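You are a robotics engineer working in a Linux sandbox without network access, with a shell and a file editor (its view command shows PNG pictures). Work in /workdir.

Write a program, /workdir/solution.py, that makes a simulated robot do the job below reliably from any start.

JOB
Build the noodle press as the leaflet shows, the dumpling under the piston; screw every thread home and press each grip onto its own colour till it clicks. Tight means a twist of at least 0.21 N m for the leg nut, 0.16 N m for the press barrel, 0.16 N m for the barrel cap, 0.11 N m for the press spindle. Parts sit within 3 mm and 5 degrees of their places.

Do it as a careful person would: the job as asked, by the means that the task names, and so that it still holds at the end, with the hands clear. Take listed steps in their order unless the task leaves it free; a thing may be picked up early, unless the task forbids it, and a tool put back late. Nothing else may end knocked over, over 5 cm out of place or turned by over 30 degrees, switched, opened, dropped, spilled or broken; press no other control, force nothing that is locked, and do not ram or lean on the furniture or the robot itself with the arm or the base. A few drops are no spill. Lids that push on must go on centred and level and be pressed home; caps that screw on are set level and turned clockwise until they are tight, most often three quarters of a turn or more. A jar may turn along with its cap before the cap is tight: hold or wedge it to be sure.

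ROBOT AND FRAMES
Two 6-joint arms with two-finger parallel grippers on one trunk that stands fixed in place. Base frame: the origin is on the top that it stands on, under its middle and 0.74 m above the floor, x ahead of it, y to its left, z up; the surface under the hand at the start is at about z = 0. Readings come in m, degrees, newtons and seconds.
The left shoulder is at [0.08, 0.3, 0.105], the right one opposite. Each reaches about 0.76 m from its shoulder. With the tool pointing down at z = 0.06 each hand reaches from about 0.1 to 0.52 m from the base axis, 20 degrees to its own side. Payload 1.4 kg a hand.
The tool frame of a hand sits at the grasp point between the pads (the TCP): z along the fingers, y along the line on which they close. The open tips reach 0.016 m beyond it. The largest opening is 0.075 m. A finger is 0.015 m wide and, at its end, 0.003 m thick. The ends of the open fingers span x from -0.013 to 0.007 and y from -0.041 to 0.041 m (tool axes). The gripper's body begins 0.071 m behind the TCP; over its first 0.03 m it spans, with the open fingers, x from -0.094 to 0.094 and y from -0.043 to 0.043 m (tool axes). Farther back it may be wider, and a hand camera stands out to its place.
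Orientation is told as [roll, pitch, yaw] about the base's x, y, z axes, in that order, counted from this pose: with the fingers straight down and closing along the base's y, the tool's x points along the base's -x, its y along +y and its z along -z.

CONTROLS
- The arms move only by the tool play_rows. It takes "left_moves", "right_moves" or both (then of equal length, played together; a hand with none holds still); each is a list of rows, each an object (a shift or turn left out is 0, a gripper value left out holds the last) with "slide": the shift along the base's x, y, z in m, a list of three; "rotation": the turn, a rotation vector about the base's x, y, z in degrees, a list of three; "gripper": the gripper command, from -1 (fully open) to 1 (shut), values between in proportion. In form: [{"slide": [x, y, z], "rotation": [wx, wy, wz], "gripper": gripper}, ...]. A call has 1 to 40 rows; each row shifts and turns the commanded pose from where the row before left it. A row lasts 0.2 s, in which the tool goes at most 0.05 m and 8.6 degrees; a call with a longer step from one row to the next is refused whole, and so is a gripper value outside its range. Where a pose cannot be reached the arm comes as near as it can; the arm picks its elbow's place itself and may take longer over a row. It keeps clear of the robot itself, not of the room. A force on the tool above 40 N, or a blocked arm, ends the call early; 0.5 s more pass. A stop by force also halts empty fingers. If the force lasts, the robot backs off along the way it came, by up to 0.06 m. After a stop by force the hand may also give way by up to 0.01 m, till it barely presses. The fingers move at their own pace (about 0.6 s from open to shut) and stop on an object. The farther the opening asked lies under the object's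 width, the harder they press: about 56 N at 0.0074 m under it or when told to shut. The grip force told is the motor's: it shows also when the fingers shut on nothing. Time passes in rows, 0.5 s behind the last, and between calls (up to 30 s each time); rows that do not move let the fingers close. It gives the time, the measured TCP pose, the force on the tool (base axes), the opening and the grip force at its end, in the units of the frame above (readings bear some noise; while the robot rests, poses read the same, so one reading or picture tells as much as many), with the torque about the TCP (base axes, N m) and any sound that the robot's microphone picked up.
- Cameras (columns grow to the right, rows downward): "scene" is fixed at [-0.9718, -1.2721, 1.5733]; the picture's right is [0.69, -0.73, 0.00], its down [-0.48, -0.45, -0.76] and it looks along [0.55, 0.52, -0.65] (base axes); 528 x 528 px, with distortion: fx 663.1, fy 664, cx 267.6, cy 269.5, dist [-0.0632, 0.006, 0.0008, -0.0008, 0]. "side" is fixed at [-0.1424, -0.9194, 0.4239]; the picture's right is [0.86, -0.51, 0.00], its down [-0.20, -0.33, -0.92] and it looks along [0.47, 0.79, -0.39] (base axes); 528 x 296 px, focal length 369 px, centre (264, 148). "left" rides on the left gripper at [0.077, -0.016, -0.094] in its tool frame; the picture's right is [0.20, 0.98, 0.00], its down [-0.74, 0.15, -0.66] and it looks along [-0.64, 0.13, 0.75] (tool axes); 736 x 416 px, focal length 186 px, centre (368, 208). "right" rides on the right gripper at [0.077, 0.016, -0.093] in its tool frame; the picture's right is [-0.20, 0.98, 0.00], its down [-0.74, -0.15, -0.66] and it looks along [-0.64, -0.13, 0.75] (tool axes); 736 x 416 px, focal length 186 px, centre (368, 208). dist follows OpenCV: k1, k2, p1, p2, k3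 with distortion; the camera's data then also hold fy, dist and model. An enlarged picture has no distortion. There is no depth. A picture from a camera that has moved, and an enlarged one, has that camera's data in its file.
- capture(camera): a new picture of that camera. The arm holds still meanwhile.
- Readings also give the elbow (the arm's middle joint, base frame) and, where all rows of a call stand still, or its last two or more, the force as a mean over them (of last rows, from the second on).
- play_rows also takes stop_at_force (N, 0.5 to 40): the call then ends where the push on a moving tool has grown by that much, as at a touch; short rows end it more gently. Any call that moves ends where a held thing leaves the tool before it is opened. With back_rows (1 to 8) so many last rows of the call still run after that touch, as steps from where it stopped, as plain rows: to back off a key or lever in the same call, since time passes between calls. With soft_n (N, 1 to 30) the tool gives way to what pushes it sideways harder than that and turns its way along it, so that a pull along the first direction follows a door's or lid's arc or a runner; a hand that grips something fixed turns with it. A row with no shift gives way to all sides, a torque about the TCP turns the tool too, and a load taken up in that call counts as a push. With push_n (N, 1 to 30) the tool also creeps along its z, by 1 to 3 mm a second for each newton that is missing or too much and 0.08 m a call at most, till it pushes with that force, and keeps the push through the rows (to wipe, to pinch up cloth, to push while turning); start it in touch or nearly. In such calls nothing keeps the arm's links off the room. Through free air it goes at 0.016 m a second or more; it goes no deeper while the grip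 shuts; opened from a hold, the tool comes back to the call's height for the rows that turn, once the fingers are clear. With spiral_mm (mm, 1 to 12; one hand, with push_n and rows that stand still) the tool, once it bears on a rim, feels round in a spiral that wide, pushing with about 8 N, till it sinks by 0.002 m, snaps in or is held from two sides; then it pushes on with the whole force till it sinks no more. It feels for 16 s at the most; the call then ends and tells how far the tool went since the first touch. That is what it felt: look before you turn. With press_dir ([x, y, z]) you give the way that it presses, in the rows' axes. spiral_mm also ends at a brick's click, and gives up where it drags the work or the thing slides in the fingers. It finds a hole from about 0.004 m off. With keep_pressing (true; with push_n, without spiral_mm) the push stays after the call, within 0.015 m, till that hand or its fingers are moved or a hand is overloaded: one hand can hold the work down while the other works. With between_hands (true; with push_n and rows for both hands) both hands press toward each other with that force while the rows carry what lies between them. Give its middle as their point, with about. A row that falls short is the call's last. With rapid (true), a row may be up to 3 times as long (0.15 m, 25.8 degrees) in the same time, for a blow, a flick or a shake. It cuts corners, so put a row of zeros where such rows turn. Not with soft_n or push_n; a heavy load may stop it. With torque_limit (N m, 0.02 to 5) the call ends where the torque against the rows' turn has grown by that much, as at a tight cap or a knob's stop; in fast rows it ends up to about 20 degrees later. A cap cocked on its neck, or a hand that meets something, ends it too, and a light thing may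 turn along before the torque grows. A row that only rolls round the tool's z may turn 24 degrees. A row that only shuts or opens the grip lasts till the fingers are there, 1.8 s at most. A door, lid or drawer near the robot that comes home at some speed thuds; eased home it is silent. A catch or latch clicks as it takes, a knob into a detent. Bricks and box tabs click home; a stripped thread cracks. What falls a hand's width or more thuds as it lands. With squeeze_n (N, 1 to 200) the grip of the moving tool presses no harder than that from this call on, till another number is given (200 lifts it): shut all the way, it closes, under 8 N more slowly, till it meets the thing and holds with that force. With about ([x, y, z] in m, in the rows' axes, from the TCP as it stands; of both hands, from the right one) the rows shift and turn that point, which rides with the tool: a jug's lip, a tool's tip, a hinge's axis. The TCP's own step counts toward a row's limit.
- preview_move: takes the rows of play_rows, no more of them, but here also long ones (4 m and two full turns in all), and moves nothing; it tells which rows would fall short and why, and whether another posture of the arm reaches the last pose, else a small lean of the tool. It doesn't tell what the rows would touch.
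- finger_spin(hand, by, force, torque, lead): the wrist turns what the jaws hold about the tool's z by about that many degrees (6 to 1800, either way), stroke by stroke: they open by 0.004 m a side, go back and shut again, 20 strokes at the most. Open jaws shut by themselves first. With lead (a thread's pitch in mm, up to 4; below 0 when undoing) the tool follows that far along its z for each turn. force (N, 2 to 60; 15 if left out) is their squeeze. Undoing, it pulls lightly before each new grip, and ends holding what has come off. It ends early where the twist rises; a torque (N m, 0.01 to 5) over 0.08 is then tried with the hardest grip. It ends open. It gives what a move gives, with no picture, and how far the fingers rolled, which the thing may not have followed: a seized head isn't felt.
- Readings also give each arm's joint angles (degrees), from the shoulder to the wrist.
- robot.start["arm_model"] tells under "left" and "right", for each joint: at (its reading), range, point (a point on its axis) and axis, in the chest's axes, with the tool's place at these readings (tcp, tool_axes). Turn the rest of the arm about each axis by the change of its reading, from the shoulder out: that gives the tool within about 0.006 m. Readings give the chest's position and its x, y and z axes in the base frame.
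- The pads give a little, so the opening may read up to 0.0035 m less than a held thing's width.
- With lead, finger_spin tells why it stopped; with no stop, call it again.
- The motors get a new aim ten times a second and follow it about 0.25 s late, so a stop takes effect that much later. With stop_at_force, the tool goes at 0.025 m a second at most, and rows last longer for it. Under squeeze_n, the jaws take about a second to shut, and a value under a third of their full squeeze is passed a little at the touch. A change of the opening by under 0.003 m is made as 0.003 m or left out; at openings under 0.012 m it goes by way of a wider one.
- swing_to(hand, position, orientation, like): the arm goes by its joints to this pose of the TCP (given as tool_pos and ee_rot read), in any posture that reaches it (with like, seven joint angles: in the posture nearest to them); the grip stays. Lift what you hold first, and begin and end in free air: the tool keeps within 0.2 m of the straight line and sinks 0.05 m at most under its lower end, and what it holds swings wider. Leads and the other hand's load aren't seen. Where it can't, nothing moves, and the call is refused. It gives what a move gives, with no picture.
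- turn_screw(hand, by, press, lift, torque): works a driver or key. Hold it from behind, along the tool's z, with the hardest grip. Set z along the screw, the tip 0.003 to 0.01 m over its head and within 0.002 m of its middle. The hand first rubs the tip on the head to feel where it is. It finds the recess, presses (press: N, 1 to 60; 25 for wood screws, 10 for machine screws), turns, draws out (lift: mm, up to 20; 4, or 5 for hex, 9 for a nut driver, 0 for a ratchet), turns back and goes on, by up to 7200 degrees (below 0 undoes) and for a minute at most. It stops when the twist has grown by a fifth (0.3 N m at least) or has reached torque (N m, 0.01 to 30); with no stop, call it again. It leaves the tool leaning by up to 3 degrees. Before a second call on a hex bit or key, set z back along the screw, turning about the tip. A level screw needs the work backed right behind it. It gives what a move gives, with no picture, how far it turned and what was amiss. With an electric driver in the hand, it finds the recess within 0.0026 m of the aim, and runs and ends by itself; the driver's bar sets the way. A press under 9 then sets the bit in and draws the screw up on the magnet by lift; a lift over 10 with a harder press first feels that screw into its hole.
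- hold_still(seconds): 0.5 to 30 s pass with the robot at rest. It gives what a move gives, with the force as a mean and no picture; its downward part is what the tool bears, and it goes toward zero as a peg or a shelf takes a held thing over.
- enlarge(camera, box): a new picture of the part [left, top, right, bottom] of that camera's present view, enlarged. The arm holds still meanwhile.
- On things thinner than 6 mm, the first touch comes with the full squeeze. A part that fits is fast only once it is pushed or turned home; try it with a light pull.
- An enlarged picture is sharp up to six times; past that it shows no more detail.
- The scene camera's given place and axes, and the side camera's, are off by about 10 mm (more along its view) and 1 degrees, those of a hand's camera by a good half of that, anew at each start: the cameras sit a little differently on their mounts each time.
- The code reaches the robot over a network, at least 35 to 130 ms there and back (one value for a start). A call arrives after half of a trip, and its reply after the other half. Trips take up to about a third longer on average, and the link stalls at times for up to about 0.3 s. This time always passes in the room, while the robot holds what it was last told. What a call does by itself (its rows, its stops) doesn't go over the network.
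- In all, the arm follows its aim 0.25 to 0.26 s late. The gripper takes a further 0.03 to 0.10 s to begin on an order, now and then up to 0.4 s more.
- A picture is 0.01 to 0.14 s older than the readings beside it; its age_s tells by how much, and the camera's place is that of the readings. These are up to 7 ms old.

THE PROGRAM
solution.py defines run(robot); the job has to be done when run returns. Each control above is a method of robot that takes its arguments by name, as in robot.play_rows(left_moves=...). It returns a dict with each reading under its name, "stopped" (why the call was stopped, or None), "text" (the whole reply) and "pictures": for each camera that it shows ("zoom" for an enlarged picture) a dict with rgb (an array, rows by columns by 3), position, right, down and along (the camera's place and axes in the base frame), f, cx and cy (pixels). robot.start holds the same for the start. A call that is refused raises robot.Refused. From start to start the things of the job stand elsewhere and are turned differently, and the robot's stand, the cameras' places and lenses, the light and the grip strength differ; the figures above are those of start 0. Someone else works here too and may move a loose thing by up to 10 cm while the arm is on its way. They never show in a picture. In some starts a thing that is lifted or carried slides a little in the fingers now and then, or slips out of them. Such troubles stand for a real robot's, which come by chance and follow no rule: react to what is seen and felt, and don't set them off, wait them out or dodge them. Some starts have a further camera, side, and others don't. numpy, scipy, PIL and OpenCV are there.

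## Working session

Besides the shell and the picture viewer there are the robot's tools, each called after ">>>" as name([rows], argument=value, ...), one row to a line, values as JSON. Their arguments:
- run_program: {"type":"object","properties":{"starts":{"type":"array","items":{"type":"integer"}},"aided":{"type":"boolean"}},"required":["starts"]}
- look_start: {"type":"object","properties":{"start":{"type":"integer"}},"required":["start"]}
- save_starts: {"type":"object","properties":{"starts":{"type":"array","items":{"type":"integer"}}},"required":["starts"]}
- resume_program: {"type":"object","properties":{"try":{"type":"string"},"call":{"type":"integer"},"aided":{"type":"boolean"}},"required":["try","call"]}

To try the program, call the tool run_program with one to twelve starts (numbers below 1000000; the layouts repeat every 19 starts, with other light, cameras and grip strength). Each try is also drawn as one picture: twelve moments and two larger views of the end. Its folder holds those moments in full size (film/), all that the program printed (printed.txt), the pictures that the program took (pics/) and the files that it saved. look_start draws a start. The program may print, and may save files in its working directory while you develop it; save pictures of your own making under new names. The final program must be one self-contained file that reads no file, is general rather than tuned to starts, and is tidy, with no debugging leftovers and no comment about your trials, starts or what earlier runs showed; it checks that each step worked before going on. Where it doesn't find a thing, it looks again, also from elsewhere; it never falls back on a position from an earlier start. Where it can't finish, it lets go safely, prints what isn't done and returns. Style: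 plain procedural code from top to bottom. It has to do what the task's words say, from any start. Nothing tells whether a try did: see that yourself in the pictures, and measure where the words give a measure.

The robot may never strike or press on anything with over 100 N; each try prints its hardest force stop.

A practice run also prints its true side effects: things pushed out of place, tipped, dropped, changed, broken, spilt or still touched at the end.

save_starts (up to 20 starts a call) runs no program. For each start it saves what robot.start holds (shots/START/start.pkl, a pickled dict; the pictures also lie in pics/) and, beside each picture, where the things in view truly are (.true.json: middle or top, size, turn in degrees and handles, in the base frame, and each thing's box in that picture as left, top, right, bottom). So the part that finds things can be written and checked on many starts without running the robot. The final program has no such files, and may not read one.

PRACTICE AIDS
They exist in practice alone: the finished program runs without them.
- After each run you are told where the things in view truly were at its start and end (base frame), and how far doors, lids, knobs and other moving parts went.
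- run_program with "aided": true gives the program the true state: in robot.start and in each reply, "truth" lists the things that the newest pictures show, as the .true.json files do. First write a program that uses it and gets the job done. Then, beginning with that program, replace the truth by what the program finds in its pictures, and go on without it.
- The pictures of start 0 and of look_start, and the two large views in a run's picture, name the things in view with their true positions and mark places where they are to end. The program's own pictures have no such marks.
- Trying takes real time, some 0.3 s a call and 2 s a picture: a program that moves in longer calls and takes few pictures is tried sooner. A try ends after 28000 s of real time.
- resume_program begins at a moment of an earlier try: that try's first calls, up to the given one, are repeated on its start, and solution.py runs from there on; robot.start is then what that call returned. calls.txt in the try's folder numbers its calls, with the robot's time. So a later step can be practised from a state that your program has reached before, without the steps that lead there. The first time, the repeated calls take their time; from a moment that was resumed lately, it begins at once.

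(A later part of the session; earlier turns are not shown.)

```bash
cd /workdir && cat src/p6_finding.py
```

```text
# ---------------------------------------------------------------- looking and finding

LOOSE_PARTS = ("rack", "plate", "dish", "barrel", "cap", "die", "piston", "dumpling",
               "nut 1", "nut 2", "nut 3", "red grip", "green grip")
TIPS = {  # by how many degrees a part is tipped as it usually rests on the table, and as it may after a fall
    "dish": (0, 180), "leg": (90, 0), "plate": (0, 180), "nut": (0, 90, 180), "die": (0, 90, 180), "barrel": (0, 98, 180),
    "dumpling": (0, 90), "piston": (0, 90, 129), "cap": (0, 180), "spindle": (90, -90),
    "red grip": (90, 0, 180), "green grip": (90, 0, 180)}
FIRST_LOOKS = ((38, 0.24, 0.21, 14, 0), (0, 0.24, 0.21, 14, 0), (60, 0.19, 0.17, 6, 15), (20, 0.33, 0.2, 16, 50))
WIDE = {"f": 186, "centre": np.array([367.5, 207.5]), "size": np.array([736, 416])}
BOTH_WAYS = np.vstack([np.eye(3), -np.eye(3)])
LEAFLET_PLACES = np.stack(np.meshgrid(np.arange(0.42, 0.66, 0.008), np.arange(-0.5, 0.5, 0.008), 0), axis=-1).reshape(-1, 3)


def photograph(side):
    shot = order("capture", camera=side)["pictures"][side]
    if "table" not in arms[side]:
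        arms[side]["table"] = table_colour(side, shot)
    return prepare(side, shot)


def close_up(side, points, margin=1.25):
    """An enlarged picture that holds these world points; None where they are out of view."""
    seen = apply(inverse(where(side + " camera")), points)
    pixels = np.clip(pixels_of(WIDE, seen[seen[:, 2] > 0.02]), -40, WIDE["size"] + 40)
    if not inside(WIDE, pixels).any():
        return None
    low, high = pixels.min(axis=0), pixels.max(axis=0)
    half = WIDE["size"] / 2 * np.clip(margin * ((high - low) / WIDE["size"]).max(), 1 / 6, 0.9)
    centre = np.clip((low + high) / 2, half, WIDE["size"] - half)
    box = [int(value) for value in np.r_[centre - half, centre + half]]
    return prepare(side, order("enlarge", camera=side, box=box)["pictures"]["zoom"])


def corners_of(name):
    return apply(where(name), parts[name]["corners"])


def ground_under(side, f, centre, pixels, height=0.0):
    """Where the rays through these pixels meet a level plane; far away for those that don't."""
    camera = where(side + " camera")
    rays = np.concatenate([(pixels - centre) / f, np.ones(pixels.shape[:-1] + (1,))], axis=-1) @ camera[:3, :3].T
    return camera[:3, 3] + rays * (camera[2, 3] - height) / np.maximum(-rays[..., 2:], 0.05)


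def in_work_area(points):
    return (points[..., 0] > -0.1) & (points[..., 0] < 0.8) & (np.abs(points[..., 1]) < 0.88)


def coarse_pixels(rgb):
    rows, columns = np.mgrid[2:rgb.shape[0]:4, 2:rgb.shape[1]:4]
    return np.dstack([columns, rows])


def table_colour(side, shot):
    pixels = coarse_pixels(shot["rgb"]).reshape(-1, 2)
    ground = ground_under(side, shot["f"], np.array([shot["cx"], shot["cy"]]), pixels)
    colours = hues(shot["rgb"])[pixels[:, 1], pixels[:, 0]]
    colours = colours[(ground[:, 0] > 0.1) & (ground[:, 0] < 0.45) & (np.abs(ground[:, 1]) < 0.45)]
    return np.median(colours[colours[:, 2] > np.percentile(colours[:, 2], 90) - 0.6], axis=0)


def open_view(picture, skip=()):
    """The pixels that show neither the robot nor a known part."""
    side, pixels = picture["side"], coarse_pixels(picture["rgb"])
    ground = ground_under(side, picture["f"], picture["centre"], pixels.reshape(-1, 2), -0.002)
    eye = where(side + " camera")[:3, 3]
    covered = hidden_by_robot(eye, ground) | hidden_by_parts(eye, ground, skip)
    covered = cv2.resize(covered.reshape(pixels.shape[:2]).astype(np.uint8), picture["size"], interpolation=cv2.INTER_NEAREST)
    return cv2.dilate(covered, np.ones((5, 5))) == 0


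def silhouette(model, frame, picture):
    mask = np.zeros(picture["size"][::-1], np.uint8)
    seen = inverse(where(picture["side"] + " camera")) @ frame
    for hull in model["hulls"]:
        pixels = np.clip(pixels_of(picture, apply(seen, hull)), -4000, 4000)
        cv2.fillConvexPoly(mask, cv2.convexHull((pixels * 4).astype(np.int32)), 1, shift=2)
    return mask


def on_table(name, turned_so):
    """The pose in which a part that is turned so touches the table, with its middle over the origin."""
    model = shape_of(name)
    frame = turned_so @ pose(-model["middle"])
    return raised(-apply(frame, model["corners"])[:, 2].min()) @ frame


def resting_poses(name, fallen):
    """The ways in which a part can lie on the table, each with the angle by which it is tipped."""
    repeats, poses = shape_of(name)["repeats"], []
    for tip in TIPS.get(kind_of(name), (0,))[:None if fallen else 1]:
        period = 360 if tip % 180 else 360 / repeats if repeats else 1
        poses += [(tip, spin(2, yaw * DEG) @ on_table(name, spin(0, tip * DEG))) for yaw in np.arange(0, period, 15)]
    return poses


def match_blob(name, picture, blob, view, fallen):
    """For each way that the part can rest: how well its outline can cover a blob of pixels, and at which pose."""
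    model, side = shape_of(name), picture["side"]
    moments = cv2.moments(blob, True)
    middle = np.array([moments["m10"], moments["m01"]]) / moments["m00"]
    best = {}
    for tip, frame in resting_poses(name, fallen):
        height = apply(frame, model["middle"])[2]
        ground = ground_under(side, picture["f"], picture["centre"], middle, height)
        frame, overlap = pose(ground - height * UP) @ frame, 0.0
        for _ in range(3):
            drawn = silhouette(model, frame, picture) & view
            own = cv2.moments(drawn, True)
            if not 0.4 < own["m00"] / moments["m00"] < 3:
                break
            shared = cv2.countNonZero(drawn & blob)
            overlap = shared / (own["m00"] + moments["m00"] - shared)
            if overlap > best.get(tip, [0])[0]:
                best[tip] = overlap, frame, tip
            own_middle = np.array([own["m10"], own["m01"]]) / own["m00"]
            frame = pose(ground - ground_under(side, picture["f"], picture["centre"], own_middle, height)) @ frame
    return list(best.values())


def blobs_of(picture, colour, view):
    mask = picture["masks"]["warm" if colour == "red" else colour].astype(np.uint8) & view
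    mask = cv2.morphologyEx(cv2.morphologyEx(mask, cv2.MORPH_CLOSE, np.ones((3, 3))), cv2.MORPH_OPEN, np.ones((3, 3)))
    for contour in cv2.findContours(mask, cv2.RETR_EXTERNAL, cv2.CHAIN_APPROX_SIMPLE)[0]:
        ground = ground_under(picture["side"], picture["f"], picture["centre"], contour[:, 0].mean(axis=0), 0.015)
        near = length(ground - where(picture["side"] + " camera")[:3, 3]) < 0.6
        if cv2.contourArea(contour) > 25 and near and in_work_area(ground) and ("leaflet" in parts or ground[0] < 0.44):
            blob = cv2.drawContours(np.zeros_like(mask), [contour], 0, 1, -1) & view
            if picture["masks"][colour][blob > 0].mean() > 0.4:
                yield blob


def shows_colour(name, frame, picture):
    """Whether a fair share of what the part would cover at this pose has its colour."""
    masks = picture["masks"]
    pale = masks["white"] & ~masks["dark"] if name == "dumpling" else ~(masks["warm"] | masks["green"])
    covered = (masks | {"pale": pale})[parts[name]["colour"]][silhouette(parts[name], frame, picture) > 0]
    return covered.sum() > (0.4 if name == "dumpling" else 0.2) * len(covered)


def try_part(name, frame, picture, unevenness=0):
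    """Fits a part that is not yet known, starting at a guessed pose, and leaves the belief as it was."""
    before = belief["cover"].copy()
    add_part(name, frame, FIXED)
    sideways = 3 + 40 * parts[name]["radius"] + deviations_of(name, picture["side"] + " camera")[:3].max() / MM
    uneven = np.maximum(unevenness, (1.5, 5) if name == "dumpling" else (0.05, 0.05))
    loosen(name, spread(sideways, *uneven, 7))
    result = best_fit(name, picture, 2)
    fitted, eye = frame @ nudge(result["change"]) if result else frame, where(picture["side"] + " camera")[:3, 3]
    hidden = name != "base" and hidden_by_parts(eye, apply(fitted, [parts[name]["middle"]]), [name])[0]
    if hidden or not shows_colour(name, fitted, picture):
        result = None
    result = result and result | {"name": name, "frame": frame, "loosened": belief["cover"]}
    del parts[name]
    belief["cover"] = before
    return result


def adopt(results):
    """Takes in the best of the tried parts if it matches well enough."""
    best = max(filter(None, results), key=lambda result: result["match"], default=None)
    if not best or best["match"] < 0.55 or best["extent"] < 250:
        return False
    add_part(best["name"], best["frame"], FIXED)
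    belief["cover"] = best["loosened"]
    absorb(*best["update"])
    return True


def spot_parts(picture, wanted, fallen=False):
    """Looks for these parts by colour and outline, and takes in those that a close-up bears out."""
    side = picture["side"]
    for colour in ("dark", "brown", "red", "brass", "green", "pale"):
        missing = [name for name in wanted if name not in parts and shape_of(name)["colour"] == colour]
        view = open_view(picture).astype(np.uint8) if missing else None
        for blob in blobs_of(picture, colour, view) if missing else ():
            names = {kind_of(name): name for name in missing[::-1] if name not in parts}.values()
            guesses = [(name, *rest) for name in names
                       for rest in match_blob(name, picture, blob, view, fallen) if rest[0] > 0.45]
            if not guesses:
                continue
            name, _, frame, _ = max(guesses, key=lambda guess: guess[1])
            zoomed = close_up(side, apply(frame, shape_of(name)["corners"]), 1.5) or picture
            results = []
            for name, _, frame, tip in guesses:
                middle = pose(apply(frame, shape_of(name)["middle"]))
                for yaw in (0, np.pi) if tip % 180 or name == "rack" else (0,):
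                    results.append(try_part(name, middle @ spin(2, yaw) @ inverse(middle) @ frame, zoomed, 6 * fallen))
            adopt(results)


def vote_for_leaflet(picture):
    """The leaflet stands where a sheet of its size is full of lines and has bare surroundings."""
    across, up = np.meshgrid(np.linspace(-0.235, 0.235, 17), np.linspace(-0.07, 1.07, 11))
    on_sheet = ((np.abs(across) < 0.21) & (up > 0) & (up < 1)).ravel()
    sheet = np.dstack([np.where(up > 0, 0.157, 0.3) * up, across, 0.266 * np.maximum(up, 0)]).reshape(-1, 3)
    seen = apply(inverse(where(picture["side"] + " camera")), LEAFLET_PLACES[:, None] + sheet)
    pixels = pixels_of(picture, seen)
    spots = spots_of(picture, pixels)
    busy = picture["distances"].min(axis=0)[spots] < 0.011 * picture["f"] / seen[..., 2]
    shown = inside(picture, pixels) & open_view(picture)[spots]
    rig["votes"] = rig.get("votes", 0) + (shown * np.where(on_sheet, busy - 0.5, 0.4 - 1.2 * busy)).sum(axis=1)


def place_leaflet():
    if "leaflet" not in parts and np.max(rig.get("votes", 0)) > 100:
        add_part("leaflet", pose(LEAFLET_PLACES[np.argmax(rig["votes"])]), spread(6, 1, 0.5, 1))


def fill_rack(picture):
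    """Finds the legs and the spindle in the rack, whichever way round the rack and the spindle's bar stand."""
    if "rack" not in parts or "spindle" in parts or rig.get("rack filled"):
        return
    zoomed = close_up(picture["side"], np.vstack([corners_of("rack"), corners_of("rack") + 0.08 * UP]), 1.1) or picture
    rack = belief["value"]["rack"]
    guesses = [(way, way @ pose([0, RACK_SLOTS[3] * MM, 6 * MM]) @ bar)
               for way in rack @ spin(2, np.array([0, np.pi])) for bar in spin(2, np.array([0, np.pi]))]
    scores = [pin_colours(zoomed, spindle) for _, spindle in guesses]
    if max(scores) > 1.0:
        way, spindle = guesses[np.argmax(scores)]
        believe("rack", way, spread(2, 0.05, 0.05, 1))
        add_part("spindle", inverse(way) @ spindle, spread(1, 0.2, 1, 2), "rack")
        for number, y in enumerate(RACK_SLOTS[:3], 1):
            add_part(f"leg {number}", pose([0, y * MM, 6 * MM]), spread(1, 0.2, 0.3, 2), "rack")
        rig["rack filled"] = True
        track_all(zoomed, ["rack"])


def pin_colours(picture, spindle):
    """From 0 to 2: how much red and green shows where a spindle at this pose has its red and its green pin."""
    total = 0.0
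    for colour, x in PIN_X.items():
        seen = apply(inverse(where(picture["side"] + " camera")) @ spindle, np.array([(x, 0, z) for z in range(62, 78)]) * MM)
        pixels = pixels_of(picture, seen)
        off = cv2.distanceTransform((~picture["masks"][colour]).astype(np.uint8), cv2.DIST_L2, 3)[spots_of(picture, pixels)]
        total += np.mean(inside(picture, pixels) & (off < 4 * MM * picture["f"] / seen[:, 2]))
    return total


def note_mat(picture):
    """Keeps the green places on the table in mind, so as to set nothing down on the mat."""
    pixels = coarse_pixels(picture["rgb"])[picture["masks"]["green"][2::4, 2::4] & open_view(picture)[2::4, 2::4]]
    ground = ground_under(picture["side"], picture["f"], picture["centre"], pixels)
    near = length(ground - where(picture["side"] + " camera")[:3, 3]) < 0.55
    rig["mat"] = np.unique(np.vstack([rig["mat"], ground[near].round(2)]), axis=0)


def look_round(side, wanted, fallen=False):
    """One wide picture: corrects the belief and looks for what is missing."""
    picture = photograph(side)
    for name, match in track_all(picture).items():
        if match is not None and belief["parent"][name] is None and name not in ("base", "rack", "leaflet"):
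            rig["misses"][name] = rig["misses"].get(name, 0) + 1 if match < 0.3 else 0
            if rig["misses"][name] > 1:
                rig["misses"][name] = 0
                lose(name)
    if "leaflet" not in parts:
        vote_for_leaflet(picture)
        place_leaflet()
    spot_parts(picture, wanted, fallen)
    fill_rack(picture)
    note_mat(picture)
    return picture


def posture(side, swing, reach, height, tilt, roll):
    """Joint readings for a tool swung inward, reaching out, tilted outward and rolled inward by so much."""
    inward = -DEG if side == "left" else DEG
    tool = pose(ROOT[side] * [1, 1, 0]) @ spin(2, swing * inward) @ pose([reach, 0, height])
    return joints_for(side, tool @ spin(1, -tilt * DEG) @ spin(2, roll * inward) @ DOWNWARD)


def nearest_arm(point):
    return "left" if point[1] > 0 else "right"


def park(side):
    """Swings an arm out of the other's way."""
    home = posture(side, -60, 0.22, 0.24, 22, 0)
    return length(arms[side]["joints"] - home) < 6 * DEG or travel(side, home)


def viewpoints(side, target, distances, elevations=(35, 85)):
    """Joint readings, with room around the arm, at which its camera sees the target clear of its fingers."""
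    def some(low, high):
        return chance.uniform(low, high, 5000)

    eyes = pose(target) @ spin(2, some(-np.pi, np.pi)) @ spin(1, (90 - some(*elevations)) * DEG) @ raised(some(*distances))
    cameras = eyes @ DOWNWARD @ spin(2, some(-np.pi, np.pi)) @ spin(0, -some(14, 28) * DEG) @ spin(1, some(-20, 20) * DEG)
    joints = joints_for(side, cameras @ inverse(belief["value"][side + " camera"]))
    joints = joints[joint_room(joints) > 4 * DEG][:300]
    return joints[room_at(side, joints) > TRAVEL_ROOM + 0.007]


def glimpse_base(side):
    """Takes the base for the dark blob that fits it best, as a rough first guess."""
    picture = photograph(side)
    view = open_view(picture, rig["done"]).astype(np.uint8)
    guesses = [rest[:2] for blob in blobs_of(picture, "dark", view) if blob.sum() > 1500
               for rest in match_blob("base", picture, blob, view, False)]
    overlap, frame = max(guesses, key=lambda guess: guess[0], default=(0, None))
    return frame if overlap > 0.6 else None


def find_base():
    """Looks about from high up until it has the base in a close view, and tells which arm saw it."""
    rig["floor"] = 0.1
    for view in FIRST_LOOKS:
        for side in SIDES:
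            park(OTHER[side])
            rough = glimpse_base(side) if travel(side, posture(side, *view)) else None
            if rough is None:
                continue
            side = nearest_arm(rough[:3, 3])
            park(OTHER[side])
            choices = viewpoints(side, rough[:3, 3], (0.24, 0.32), (50, 85))
            if not len(choices) or not travel(side, choices[np.argmin(length(choices[:, 4:]))]):
                continue
            rough = glimpse_base(side)
            if rough is not None:
                picture = close_up(side, apply(rough, SHAPES["base"]["corners"]), 1.3)
                rough = pose(rough[:3, 3]) @ spin(2, heading(rig["last seen"].get("base", rough)))
                if adopt([try_part("base", rough @ spin(2, yaw * DEG), picture) for yaw in range(-54, 60, 12)]):
                    return side
    raise Trouble("the base was not found")


def calibrate(side):
    """Learns an arm's errors by looking at the base from postures that differ as much as they can."""
    park(OTHER[side])
    choices = np.vstack([viewpoints(side, middle_of("base"), (0.2, 0.42), (30, 85)) for _ in range(2)])
    choices = choices[(np.abs(choices[:, 4]) < 45 * DEG) & (np.abs(choices[:, 5]) < 95 * DEG)]
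    seen = []
    for number in range(8):
        if not len(choices):
            break
        if number:
            apart = length(choices[:, None] - np.array(seen)).min(axis=1)
            index = np.argmin(np.abs(apart - 0.3 * number))
        else:
            index = np.argmin(length(choices - arms[side]["joints"]) if "table" in arms[side] else length(choices[:, 4:]))
        seen.append(choices[index])
        if travel(side, choices[index]):
            wide = photograph(side)
            zoomed = close_up(side, corners_of("base"), 1.2) or wide
            for picture in (wide, zoomed):
                if number == 0:
                    doubt_arm(side)
                    doubt("base", spread(40, 0, 0, 4) * (not arms[OTHER[side]].get("calibrated")))
                track("base", picture)
            vote_for_leaflet(wide)
    arms[side]["calibrated"] = True


def well_seen(side, joints, cells):
    """Which places on the table the camera sees near, steeply and clear of the fingers at these joint readings."""
    cameras = true_chain(side, joints)[..., 6, :, :] @ belief["value"][side + " camera"]
    seen = apply(inverse(cameras), cells)
    pixels = pixels_of(WIDE, seen)
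    clear = inside(WIDE, pixels, 25) & (pixels[..., 1] < 165 + 0.5 * np.maximum(np.abs(pixels[..., 0] - 368) - 110, 0))
    return clear * np.clip((cameras[..., 2:3, 3] / length(seen) - 0.45) / 0.25, 0, 1)


def explore(wanted, centre, reach, views, fallen=False):
    """Looks over the table, first within that reach of the centre, till all the wanted parts are found."""
    cells = np.stack(np.meshgrid(np.arange(-0.04, 0.7, 0.04), np.arange(-0.8, 0.82, 0.04), 0), axis=-1).reshape(-1, 3)
    worth = 1 / (1 + (length(cells - centre) / reach) ** 6)
    if "leaflet" in parts:
        worth *= distance_to(parts["leaflet"], apply(inverse(where("leaflet")), cells + 0.01 * UP)) > 0
    side = nearest_arm(centre)
    for _ in range(views):
        if all(name in parts for name in wanted):
            return True
        crowd = (length(cells[:, None] - cells) < 0.12) @ worth * chance.uniform(0.7, 1, len(cells))
        target = cells[np.argmax(crowd * worth * np.where((cells[:, 1] > 0) == (side == "left"), 2, 1))]
        if abs(target[1]) > 0.06 or chance.random() < 0.3:
            side = nearest_arm(target)
        park(OTHER[side])
        choices = viewpoints(side, target, (0.2, 0.4), (40 if target[0] < 0.6 else 30, 88))
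        if len(choices):
            gains = well_seen(side, choices, cells) @ worth / (1 + 0.3 * length(choices - arms[side]["joints"]))
            if travel(side, choices[np.argmax(gains)]):
                look_round(side, [name for name in wanted if fallen or name in LOOSE_PARTS], fallen)
                eye = where(side + " camera")[:3, 3]
                worth *= 1 - 0.8 * well_seen(side, arms[side]["joints"], cells) * ~hidden_by_parts(eye, cells)
        worth[length(cells - target) < 0.06] *= 0.5
    return all(name in parts for name in wanted)


def ledges(centre):
    """The places round the centre, on and close beside the known things, where a fallen part may have come to lie."""
    steps = np.arange(-0.16, 0.16, 0.004)
    points = np.stack(np.meshgrid(steps, steps, np.arange(0, 0.12, 0.002)), axis=-1) + centre * [1, 1, 0]
    room = np.full(points.shape[:3], 9.0)
    for name, model in parts.items():
        near = length(points - middle_of(name)) < model["radius"] + 0.03
        room[near] = np.minimum(room[near], distance_to(model, apply(inverse(where(name)), points[near])))
    solid_here = room < 1.3 * MM
    solid_here[..., 0] = room[..., :8].min(axis=-1) < 0.03
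    covered = np.any([solid_here[..., above:above - 9] for above in range(1, 9)], axis=0)
    return points[:, :, :-9][solid_here[..., :-9] & ~covered]


def strange_edges(picture):
    """The picture without the edges that the robot and the known parts account for."""
    known = (~open_view(picture, parts)).astype(np.uint8)
    for name in [name for name in parts if parts[name]["edges"]]:
        samples, seen = visible_edges(name, picture)[0], inverse(where(picture["side"] + " camera")) @ where(name)
        ends = [pixels_of(picture, apply(seen, samples[:, :3] + share * samples[:, 3:])) for share in (-0.5, 0.5)]
        cv2.polylines(known, list(np.stack(ends, axis=1).round().astype(np.int32)), False, 1, 5)
    return picture | {"distances": edge_maps(picture["edges"] & (known == 0), picture["angle"])}


def likely_rests(name, picture, spots):
    """The poses at these spots in which the part would account for most of the picture's strange edges."""
    model, camera, strange = shape_of(name), where(picture["side"] + " camera"), strange_edges(picture)
    off_colour, guesses = colour_distances(picture, name), []
    for _, rest in resting_poses(name, True):
        seen = inverse(camera) @ pose(spots.mean(axis=0)) @ rest
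        samples = outline(model, inverse(seen)[:3, 3])[0]
        samples = samples[~behind_part(model, inverse(seen)[:3, 3], samples[:, :3])]
        samples = samples[::1 + len(samples) // 80]
        _, normals, spacing, scale, _ = project_edges(picture, seen, samples)
        pixels = pixels_of(picture, apply(inverse(camera), apply(rest, samples[:, :3]) + spots[:, None]))
        misses = edge_distances(strange, pixels, normals, off_colour) / scale / (1.2 * MM + 0.02 * model["radius"])
        scores = 1 / (1 + misses**2) @ spacing / spacing.sum()
        guesses.append((scores.max(), pose(spots[scores.argmax()]) @ rest))
    return sorted(guesses, key=lambda guess: -guess[0])[:4]


def comb(name, centre, views):
    """Looks for a fallen part by its edges alone, on and between the known things; tells whether it was found."""
    spots, side = ledges(centre), nearest_arm(centre)
    tiles = np.unique((spots / 0.08).round(), axis=0, return_inverse=True)[1].ravel()
    tiles = [spots[tiles == number] for number in np.unique(tiles)]
    tiles.sort(key=lambda tile: length(tile.mean(axis=0) - centre))
    park(OTHER[side])
    for view in range(views if tiles else 0):
        choices = viewpoints(side, spots.mean(axis=0), (0.18, 0.3), (35, 60) if view % 2 else (60, 88))
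        if not len(choices) or not travel(side, choices[np.argmax(well_seen(side, choices, spots[::40]).sum(axis=1))]):
            continue
        look_round(side, [name], True)
        for tile in tiles:
            if name not in parts and well_seen(side, arms[side]["joints"], tile).mean() > 0.2:
                picture = close_up(side, np.vstack([tile + way * shape_of(name)["radius"] for way in BOTH_WAYS]), 1)
                guesses = likely_rests(name, picture, tile)
                adopt([try_part(name, frame, picture, 9) for score, frame in guesses if score > 0.45])
        if name in parts:
            return True
    return False


def wake(robot):
    """Takes the first readings."""
    rig.update({"robot": robot, "floor": 0.1, "unseen": [], "unrest": 0.0, "done": {}, "mat": np.zeros((0, 3)),
                "misses": {}, "last seen": {}, "last rest": {}, "base astray": False})
    for side in SIDES:
        doubt_arm(side)
    note_reading(robot.start)
    add_part("pole", pose(-ROOT["left"]), FIXED, "left root")
    for number, side in enumerate(SIDES, 1):
        add_part(f"mount {number}", raised(-ROOT[side][2]), FIXED, side + " root")
        start_afresh(side)


def lift_hands():
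    """Takes both hands up above everything that stands on the table."""
    for side in SIDES:
        swing = arms[side]["joints"][0] / DEG * (-1 if side == "left" else 1)
        play(side, joint_line(arms[side]["joints"], posture(side, swing, 0.3, 0.2, 15, 0))[1:])


def take_stock():
    """Calibrates both arms and finds every part."""
    first = nearest_arm(middle_of("base")) if "base" in parts else find_base()
    for side in (first, OTHER[first]):
        if not arms[side].get("calibrated"):
            calibrate(side)
    place_leaflet()
    explore(LOOSE_PARTS, middle_of("base") + [0.05, 0, 0], 0.45, 30)
    for _ in range(3):
        side = fresh_view(nearest_arm(middle_of("rack")), "rack") if "rack" in parts and "spindle" not in parts else None
        if side:
            look_round(side, LOOSE_PARTS)
    if "spindle" not in parts:
        parts.pop("rack", None)
        raise Trouble("the rack with the legs and the spindle was not found")
    span = np.sort([middle_of(name)[1] for name in parts])[[0, -1]]
    rig["table span"] = np.clip(span, *middle_of("base")[1] + np.array([-0.56, 0.56]))
    rig["floor"] = 0.0
```

```bash
cd /workdir && cat src/p5_motion.py src/p8_fitting.py
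```

```text
# ---------------------------------------------------------------- moving

TRAVEL_ROOM = 0.018
FRICTION = np.array([0.05, 0.15, 0.15, 0.6, 0.38, 0.55]) * DEG
rig = {}


class Trouble(Exception):
    """A step did not go as planned."""


def read_tool(reply, side):
    axes = Rotation.from_euler("xyz", reply[side + "_ee_rot"], degrees=True).as_matrix()
    return pose(reply[side + "_tool_pos"] - ROOT[side], axes) @ DOWNWARD


def note_reading(reply):
    for side in SIDES:
        arms[side]["gap"] = reply[side + "_finger_gap"]
        arms[side]["grip"] = reply[side + "_finger_force"]
        arms[side]["force"] = np.array(reply[side + "_wrist_force"])
        arms[side]["torque"] = np.array(reply[side + "_ft_torque"])
        note_joints(side, solve_chain(read_tool(reply, side)))


def start_afresh(side):
    """At the start and after a stop, the motors are told to stay where they are."""
    arm = arms[side]
    arm.update({"told": arm["joints"], "aim": arm["joints"], "way": 0.0})


def order(control, **arguments):
    """Calls one of the robot's controls, and notices when a part has left a hand."""
    try:
        reply = getattr(rig["robot"], control)(**arguments)
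    except rig["robot"].Refused as refusal:
        raise Trouble(str(refusal)) from None
    for sound in re.findall("snap|click|pop", str(reply.get("heard"))):
        rig["clicked"] = sound != "pop"
    if "left_tool_pos" in reply:
        note_reading(reply)
        reply["stopped"] = reply["stopped"] or ("out of reach" if "out of reach" in reply["text"] else None)
        for side in SIDES:
            stopped = reply["stopped"] if side + "_moves" in arguments else None
            if stopped:
                start_afresh(side)
            for name in held_by(side):
                if arms[side]["gap"] < arms[side]["least gap"] or "left the tool" in str(stopped):
                    lose(name)
                    raise Trouble("it slipped out of the hand")
    return reply


def lose(name):
    """Forgets a part, but for where it was last."""
    rig["last seen"][name] = where(name)
    if belief["parent"][name] not in SIDES:
        rig["last rest"][name] = belief["parent"][name], belief["value"][name]
    parts.pop(name, None)


def held_by(side):
    return [name for name in parts if belief["parent"][name] == side]


def rows_along(tools):
    return [{"slide": (last[:3, 3] - first[:3, 3]).tolist(),
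             "rotation": (turn_vector(last[:3, :3] @ first[:3, :3].T) / DEG).tolist()} for first, last in zip(tools, tools[1:])]


def tell_motors(side, joints, touch=False):
    """The poses, from the last one told, that take the joints through these readings in spite of their friction.

    A miss of the last aim, the more so after a long way through free air, shows where the command truly stands.
    """
    arm = arms[side]
    gain, limit = 1 - 0.65 * np.exp(-arm["way"] / (25 * DEG)), 0.1 * DEG * (arm["way"] > 0) + 0.03 * arm["way"]
    told = arm["told"] - np.clip(gain * (arm["aim"] - arm["joints"]), -limit, limit)
    steps, leads = np.diff(np.vstack([arm["joints"], joints]), axis=0), [np.zeros(6)]
    for step in steps:
        leads.append(np.clip(leads[-1] + step / (0.12 * DEG), -1, 1))
    commands = np.vstack([told, joints + FRICTION * leads[1:]])
    arm.update({"told": commands[-1], "aim": joints[-1], "way": 0.0 if touch else length(steps).sum()})
    return chain(commands)[:, 6]


def rows_through(tools, pace):
    """Rows along a fine path of poses, at that share of the full speed, easing in and out."""
    steps = twist_of(inverse(tools[:-1]) @ tools[1:])
    efforts = np.r_[0, np.cumsum(np.maximum(length(steps[:, :3]) / 0.048, length(steps[:, 3:]) / (8.3 * DEG)) + 1e-9)]
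    count = int(np.ceil(efforts[-1] / pace + (1 if efforts[-1] > 0.6 * pace else 0)))
    shares = np.r_[0.5, np.ones(count - 2), 0.5] if count > 1 else np.ones(1)
    marks = np.interp(np.cumsum(shares) / shares.sum() * efforts[-1], efforts, np.arange(len(tools)))
    indices = np.minimum(marks.astype(int), len(steps) - 1)
    return rows_along([tools[0], *tools[indices] @ nudge((marks - indices)[:, None] * steps[indices])])


def grip_row(gap):
    return {"gripper": float(np.clip(1 - 2 * gap / WIDEST, -1, 1))}


def play(side, joints, pace=1.0, gap=None, touch=False, **options):
    """Sets the fingers' gap, if given, and sends the arm through these joint readings; tells why it was stopped."""
    if np.isnan(joints).any():
        return "out of reach"
    rows = rows_through(tell_motors(side, np.atleast_2d(joints), touch), pace) + [{"slide": [0, 0, 0]}]
    rows = rows if gap is None else [grip_row(gap)] + rows
    for first in range(0, len(rows), 40):
        stopped = order("play_rows", **{side + "_moves": rows[first:first + 40]}, rapid=bool(pace > 1), **options)["stopped"]
        if stopped and re.search("force|blocked", stopped):
            arms[side]["knocks"] = arms[side].get("knocks", 0) + 1
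            raise Trouble("the hand met something")
        if stopped:
            return stopped
    return None


def slide_to(side, tool, pace=0.5, **options):
    """Takes the tool straight to a true pose."""
    return play(side, joints_for(side, between(where(side), tool, np.linspace(0, 1, 13)[1:])), pace, **options)


def set_gap(side, gap, **options):
    return order("play_rows", **{side + "_moves": [grip_row(gap)]}, **options)


def room_from_robot(side, joints, balls):
    """How far balls in the tool's frame are from the arms' feet and from their own arm, as the robot reckons it."""
    frames, across = chain(joints), np.r_[ROOT[OTHER[side]] - ROOT[side], 0]
    hand, room = moved_balls(frames[:, 6], balls), np.full(len(joints), 1.0)
    fixed = np.vstack([FOOT_BALLS, FOOT_BALLS + across, ARM_BALLS[0] + across])
    body = np.concatenate([np.broadcast_to(fixed, (len(joints), *fixed.shape)), moved_balls(frames[:, 0], ARM_BALLS[0]),
                           moved_balls(frames[:, 1], ARM_BALLS[1][:3])], axis=1)
    for ball in np.moveaxis(body, 1, 0):
        near = length(ball[:, :3] - apply(frames[:, 6], (0, 0, -0.07))) < 0.24
        gaps = length(hand[near, :, :3] - ball[near, None, :3]) - hand[near, :, 3] - ball[near, 3:]
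        room[near] = np.minimum(room[near], gaps.min(axis=1))
    return np.maximum(room - 4 * MM, room / 3)


def room_from_unseen(balls):
    """How far balls are from where missing parts may be; within that, room shrinks slowly so that known things still count."""
    gaps = [balls[..., 2] - rig["floor"], *(length(balls[..., :3] - ball[:3]) - ball[3] for ball in rig["unseen"])]
    room = (np.min(gaps, axis=0) - balls[..., 3]).min(axis=1)
    return np.maximum(room, 0.01 + room / 10)


def clearance(side, joints, gap, load=None, skip=()):
    """The least distance between the arm, with a load of balls in its tool's frame, and all but the skipped parts or arm."""
    reachable = joint_room(joints) > 0
    result = np.full(reachable.shape, -1.0)
    if not reachable.any():
        return result
    balls = arm_balls(side, joints[reachable], gap, links=(3, 2, 1))
    hand = hand_balls(gap)
    if load is not None:
        balls = np.concatenate([moved_balls(true_chain(side, joints[reachable])[:, 6], load), balls], axis=1)
    centres, radii = balls[..., :3], balls[..., 3]
    wall = where("leaflet")[0, 3] + 0.19 if "leaflet" in parts else 0.45 + 0.55 * centres[..., 2]
    gaps = np.minimum(centres[..., 2], wall - centres[..., 0])
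    for name, model in parts.items():
        if name not in skip and belief["parent"][name] != side:
            frame = where(name)
            near = length(centres - apply(frame, model["middle"])) < model["radius"] + radii + 0.035
            if near.any():
                gaps[near] = np.minimum(gaps[near], distance_to(model, apply(inverse(frame), centres[near])))
    other = arm_balls(OTHER[side], arms[OTHER[side]]["joints"], arms[OTHER[side]]["gap"])
    other = other[(other[:, 3] > 0.004) & (OTHER[side] not in skip)]
    for ball in other[(length(other[:, None, :3] - centres[:, ::8].reshape(-1, 3)) < 0.2).any(axis=1)]:
        gaps = np.minimum(gaps, length(centres - ball[:3]) - ball[3] - 0.02)
    own = room_from_robot(side, joints[reachable], hand if load is None else np.vstack([hand, load]))
    result[reachable] = np.min([(gaps - radii).min(axis=1), room_from_unseen(balls), own], axis=0, initial=0.035)
    return result


def near_the_robot(tools):
    return length(tools[:, None, :2, 3] - [ROOT["left"][:2], ROOT["right"][:2], (0, 0)]).min() < 0.21


def refused_rows(side, joints):
    """The steps between these joint readings at which the robot, which keeps clear of itself, would fall short."""
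    if not near_the_robot(true_chain(side, joints)[:, 6]):
        return []
    text = order("preview_move", **{side + "_moves": rows_along(chain(joints)[:, 6])})["text"]
    refused = re.search(r"fall short: row ([\d, ]+)", text)
    return [int(row) for row in re.findall(r"\d+", refused.group(1))] if refused else []


def load_balls(name, in_hand):
    samples = np.vstack(parts[name]["edges"])[::8, :3]
    points = apply(in_hand, np.vstack([parts[name]["corners"][::2], samples]))
    return np.c_[points, np.zeros(len(points))]


def load_of(side):
    return load_balls(held_by(side)[0], belief["value"][held_by(side)[0]]) if held_by(side) else None


def joint_line(first, last):
    return np.linspace(first, last, 2 + int(length((last - first) * [1, 1, 1, 0.6, 0.6, 0.4]) / 0.025))


def room_at(side, joints):
    """The clearance of the arm with its present grip and load."""
    return clearance(side, np.clip(joints, JOINT_LOW + 1e-3, JOINT_HIGH - 1e-3), arms[side]["gap"], load_of(side))


def way_out(side, joints, wanted=0.7 * TRAVEL_ROOM):
    """Joint readings close by, with more room, that the arm can go to straight from these."""
    for _ in range(3):
        room = room_at(side, joints[None])[0]
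        if room > wanted:
            return
        twists = chance.normal(size=(200, 6)) * [0.012, 0.008, 0.012, 0.15, 0.15, 0.05] + [0, 0, -0.022, 0, 0, 0]
        ends = joints_for(side, true_chain(side, joints)[6] @ nudge(twists))
        ends, turns = ends[joint_room(ends) > DEG], length(twists[joint_room(ends) > DEG, 3:])
        rooms = room_at(side, np.linspace(joints, ends, 8)[1:])
        worth = np.where(rooms.min(axis=0) > min(room, 3 * MM) - MM, rooms[-1] + 2 * rooms.min(axis=0) - 0.02 * turns, -1)
        if not len(ends) or worth.max() == -1:
            return
        joints = ends[worth.argmax()]
        yield joints


def get_clear(side):
    for joints in way_out(side, arms[side]["joints"]):
        play(side, joint_line(arms[side]["joints"], joints)[1:], 0.5)


def free_ways(side, start, goal, detours, room=TRAVEL_ROOM):
    """Ways to the goal that touch nothing known, as their corners in joint readings; they are grown from both ends."""
    ends = np.array([start, goal])
    slack = room_at(side, ends) - MM

    def free(first, last):
        joints = joint_line(first, last)
        needed = np.minimum(room, (slack + 0.03 * length(joints[:, None] - ends)).min(axis=1))
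        return all((room_at(side, joints[some]) >= needed[some]).all() for some in (slice(None, None, 5), slice(None)))

    if free(start, goal):
        yield [start, goal]
    vias = chance.normal(size=(4 * detours, 6)) * [0.25, 0.35, 0.35, 0.4, 0.3, 0.3] + [0, -0.3, -0.1, 0, 0, 0]
    vias = vias * chance.uniform(0.2, 1.5, (len(vias), 1)) + start + (goal - start) * chance.uniform(-0.1, 1.1, (len(vias), 1))
    vias = vias[(joint_room(vias) > 4 * DEG) & (room_at(side, vias) > room + 0.005)]
    trees = [[start]], [[goal]]
    for via in vias[np.argsort(length(vias - start) + length(vias - goal))][:detours]:
        joined = []
        for tree in trees:
            nearest = tree[:1] + sorted(tree[1:], key=lambda way: length(way[-1] - via) + len(way))[:3]
            grown = next(([way + [via]] for way in nearest if len(way) < 4 and free(way[-1], via)), [])
            tree += grown
            joined += grown
        if len(joined) == 2:
            yield joined[0] + joined[1][-2::-1]


def ways_to(side, goal):
    """The straight way if it is free, then ways that first leave and last enter any narrow place."""
    start = arms[side]["joints"]
    yield from free_ways(side, start, goal, 0)
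    for wanted, room in TRAVEL_ROOM * np.array([(0.7, 1), (1.7, 0.8), (1.7, 0.6)]):
        out, into = [start, *way_out(side, start, wanted)], [goal, *way_out(side, goal, wanted)]
        for _, corners in zip(range(8), free_ways(side, out[-1], into[-1], 120, room)):
            yield out[:-1] + corners + into[-2::-1]


def steps_along(corners):
    """A way in as many steps as a preview takes."""
    count = min(12, 36 // (len(corners) - 1))
    return np.vstack([corners[0], *(np.linspace(*leg, 1 + count)[1:] for leg in zip(corners, corners[1:]))])


def permitted(side, tools, gap):
    """Whether the robot would let the hand go to these poses."""
    if not near_the_robot(tools):
        return True
    if abs(arms[side]["gap"] - gap) > 2 * MM and not held_by(side):
        set_gap(side, gap, squeeze_n=200)
    park(OTHER[side])
    goals = joints_for(side, tools)
    steps = steps_along(next(ways_to(side, goals[0]), [arms[side]["joints"], goals[0]]))
    return max(refused_rows(side, np.vstack([steps, goals[1:]])), default=0) < len(steps) - 1


def travel(side, goal):
    """Takes the arm around all known things to these joint readings; tells whether it arrived."""
    for corners in ways_to(side, goal) if joint_room(goal) > 0 else ():
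        if not refused_rows(side, steps_along(corners)):
            legs = zip(corners, corners[1:])
            stopped = any(play(side, joint_line(*leg)[1:], 0.75 if held_by(side) else 1.0) for leg in legs)
            return not stopped and length(arms[side]["joints"] - goal) < 6 * DEG
    return False


def come_to(side, tool):
    """Travels to a true pose in a narrow place, the last of the way slowly; tells whether it arrived."""
    goal = joints_for(side, tool)
    way = [goal, *way_out(side, goal)] if joint_room(goal) > 0 else [goal]
    return travel(side, way.pop()) and not any(
        play(side, joint_line(arms[side]["joints"], joints)[1:], 0.4) for joints in way[::-1])


# ---------------------------------------------------------------- putting parts in

ENTRIES = {
    # heights over the seat in mm at which the part meets its mouth and at which the hand has taken it far enough,
    # the radius of the fit (below 0 if the part has the hole), and the tilt in degrees with which it is worked in
    "dish": (3.5, 0, 40, 0),
    "leg": (22, 0, 9.9, 15),
    "plate": (25.6, 0, -4.75, 0),
    "nut": (15.6, 7, -4, 12),
    "die": (7, 0, 27, 6),
    "barrel": (7, 5.6, -31, 6),
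    "dumpling": (75, 56, 21, 0),
    "piston": (39, 2, 24, 7),
    "cap": (10, 8, -28, 6),
    "spindle": (21, 18, 6, 0),
    "red grip": (17.7, 4, -3.8, 12),
    "green grip": (17.7, 4, -3.8, 12),
}


def move_part(side, name, frames, pace=0.5, touch=False):
    """Takes the held part through these poses."""
    return play(side, joints_for(side, tool_for(name, frames)), pace, touch=touch)


def tipped(name, mouth, azimuth, shift, height, share=1.0):
    """The part over its mouth, tipped toward the azimuth, its lowest point that far past the wall and that high."""
    radius, tilt = ENTRIES[kind_of(name)][2:]
    toe = pose([abs(radius) * MM, 0, 0])
    return (mouth @ spin(2, azimuth) @ pose([np.sign(radius) * shift, 0, height]) @ toe @ spin(1, share * tilt * DEG)
            @ inverse(toe) @ spin(2, -azimuth))


def tip_in(side, name, mouth, azimuth):
    """Dips one edge of the part past the rim, slides it against the wall and stands the part up."""
    radius, tilt = ENTRIES[kind_of(name)][2:]
    aside, dip = min(3.5, 0.5 * abs(radius)) * MM, min(2.2, abs(radius) * tilt * DEG) * MM
    for height in (7 * MM, 2.5 * MM, -dip):
        move_part(side, name, tipped(name, mouth, azimuth, -aside, height))
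    move_part(side, name, tipped(name, mouth, azimuth, 5 * MM, -dip), 0.08, touch=True)
    upright = [tipped(name, mouth, azimuth, 4.5 * MM, -dip - (1 - share) * 2 * MM, share) for share in (0.5, 0)]
    move_part(side, name, np.array([*upright, mouth @ raised(-5 * MM)]), 0.3, touch=True)


def tipping_ways(side, name, mouth):
    """The azimuths toward which the part can be tipped, the easiest first; a grip must not push the spindle loose."""
    azimuths = np.arange(45, 405, 90 if kind_of(name) == "leg" else 30) * DEG
    if "grip" in name:
        pushes = -(mouth @ spin(2, azimuths))[:, :3, 0]
        azimuths = azimuths[np.cross((mouth - where("spindle"))[:3, 3], pushes)[:, 2] < 0.012]
    frames = [[tipped(name, mouth, azimuth, shift * MM, -2 * MM) for azimuth in azimuths] for shift in (-4, 6)]
    tools = tool_for(name, np.array(frames))
    costs = path_cost(side, tools)
    room = clearance(side, joints_for(side, tools[0]), arms[side]["gap"])
    return [azimuths[index] for index in np.argsort(costs) if costs[index] < np.inf and room[index] > -0.5 * MM]


def work_down(side, name, frame):
    """Lowers a part that has entered, and rocks a leg or the plate where it jams on the way."""
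    lower(side, name, frame)
    for _ in range(3 * (kind_of(name) in ("leg", "plate"))):
        jammed = 2 * MM < miss_of(name, frame)[2] < (ENTRIES[kind_of(name)][0] - 4) * MM
        if not jammed or height_over_table(where(side), CAMERA_BALLS) < 4 * MM:
            return
        angles = np.linspace(0, 4 * np.pi, 25)[1:]
        sway = np.c_[np.cos(angles), np.sin(angles), -angles / 8, np.sin(angles), np.cos(angles), np.sin(angles / 2)]
        move_part(side, name, where(name) @ nudge(sway * spread(2, 2, 1.5, 1)), 0.25, touch=True)
        lower(side, name, frame)


def slack_of(name):
    """How far off its seat's axis a part may seem to be when it has gone in."""
    return {"dish": 3.5, "dumpling": 4, "piston": 2}.get(name, 1.4) * MM


def aim_at(side, name, mouth, attempt, felt):
    """Where to try the mouth this time; pictures err most along the line of sight, which the rim's felt height shows."""
    sight = mouth[:3, 3] - where(side + " camera")[:3, 3]
    sight /= length(sight)
    unsure = min(attempt, 4) / 4
    deeper = felt * sight[2] / max(sight[2] ** 2, 0.25) * chance.uniform(1 - unsure, 1)
    deeper += chance.normal() * unsure * 0.6 * MM / max(abs(sight[2]), 0.28)
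    aside = chance.normal(size=6) * unsure * spread(0.5, 0, 0, min(1.5, 0.04 / parts[name]["girth"]))
    return pose(deeper * sight) @ mouth @ nudge(aside)


def push_in(side, name, mouth):
    """Centres the part over the mouth and lowers it straight; a level hand, as on a grip, gives way the most."""
    move_part(side, name, mouth @ raised(5 * MM))
    settle(side, tool_for(name, mouth @ raised(2 * MM)), 0.7 * MM)
    move_part(side, name, mouth @ raised((-8 if "grip" in name else -4.5) * MM), 0.05, touch=True)
    if name == "spindle":
        move_part(side, name, mouth @ raised(-4 * MM) @ spin(2, -np.array([5, 10, 15, 20]) * DEG), 0.5, touch=True)


def enter(side, name, holder, seat):
    """Works the held part into the mouth over its seat, as far as the hand can take it; tells whether it went in."""
    height, enough, _, tilt = ENTRIES[kind_of(name)]
    shallow = height - enough < 3.2
    by_turns = shallow or "grip" in name
    felt = 0.0
    for attempt in range(8):
        mouth = aim_at(side, name, where(holder) @ seat @ raised(height * MM), attempt, felt)
        if strain(side, tool_for(name, mouth @ raised(-5 * MM))) == np.inf:
            break
        ways = tipping_ways(side, name, mouth) if tilt and not (by_turns and attempt % 2 == 0) else []
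        if ways:
            tip_in(side, name, mouth, ways[attempt // (1 + by_turns) % min(len(ways), 4)])
        else:
            push_in(side, name, mouth)
        doubt("base", spread(0.4, 0, 0, 0.2))
        for needed in (2.5 * MM, 0.8 * MM):
            if miss_of(name, mouth)[2] < -needed and not shallow or "grip" in name:
                work_down(side, name, where(holder) @ seat @ raised(enough * MM))
                miss = miss_of(name, mouth)
                if miss[2] < -6.5 * MM and length(miss[:2]) < 8 * MM:
                    return True
            look_at_fit(side, name, holder, seat)
            mouth = where(holder) @ seat @ raised(height * MM)
            miss = miss_of(name, mouth)
            centred = length(miss[:2]) < slack_of(name) * (1 + attempt / 6)
            if centred and name != "spindle" and miss[2] < (0 if shallow else -min(6, 0.45 * (height - enough))) * MM:
                return True
            if shallow or not centred or miss[2] > -0.8 * MM:
                break
        if shallow and length(miss[:2]) < 4 * MM and holds_fast(side):
            return True
        felt = np.clip(miss[2] + 0.4 * MM, -2 * MM, 2 * MM)
        slide_to(side, raised(8 * MM - miss_of(name, mouth)[2]) @ where(side), 0.2)
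        look_at_fit(side, name, holder, seat)
    slide_to(side, raised(0.025) @ where(side), 0.2)
    return False


def look_at_fit(side, name, holder, seat):
    around = np.vstack([corners_of(name), apply(where(holder) @ seat, parts[name]["corners"])])
    matches = inspect(side, holder, name, around=around)
    if rig["base astray"] and matches[0] < SEEN:
        lose("base")
        raise Trouble("the base is no longer where it was")
    check_held(side, name, matches[1])
```

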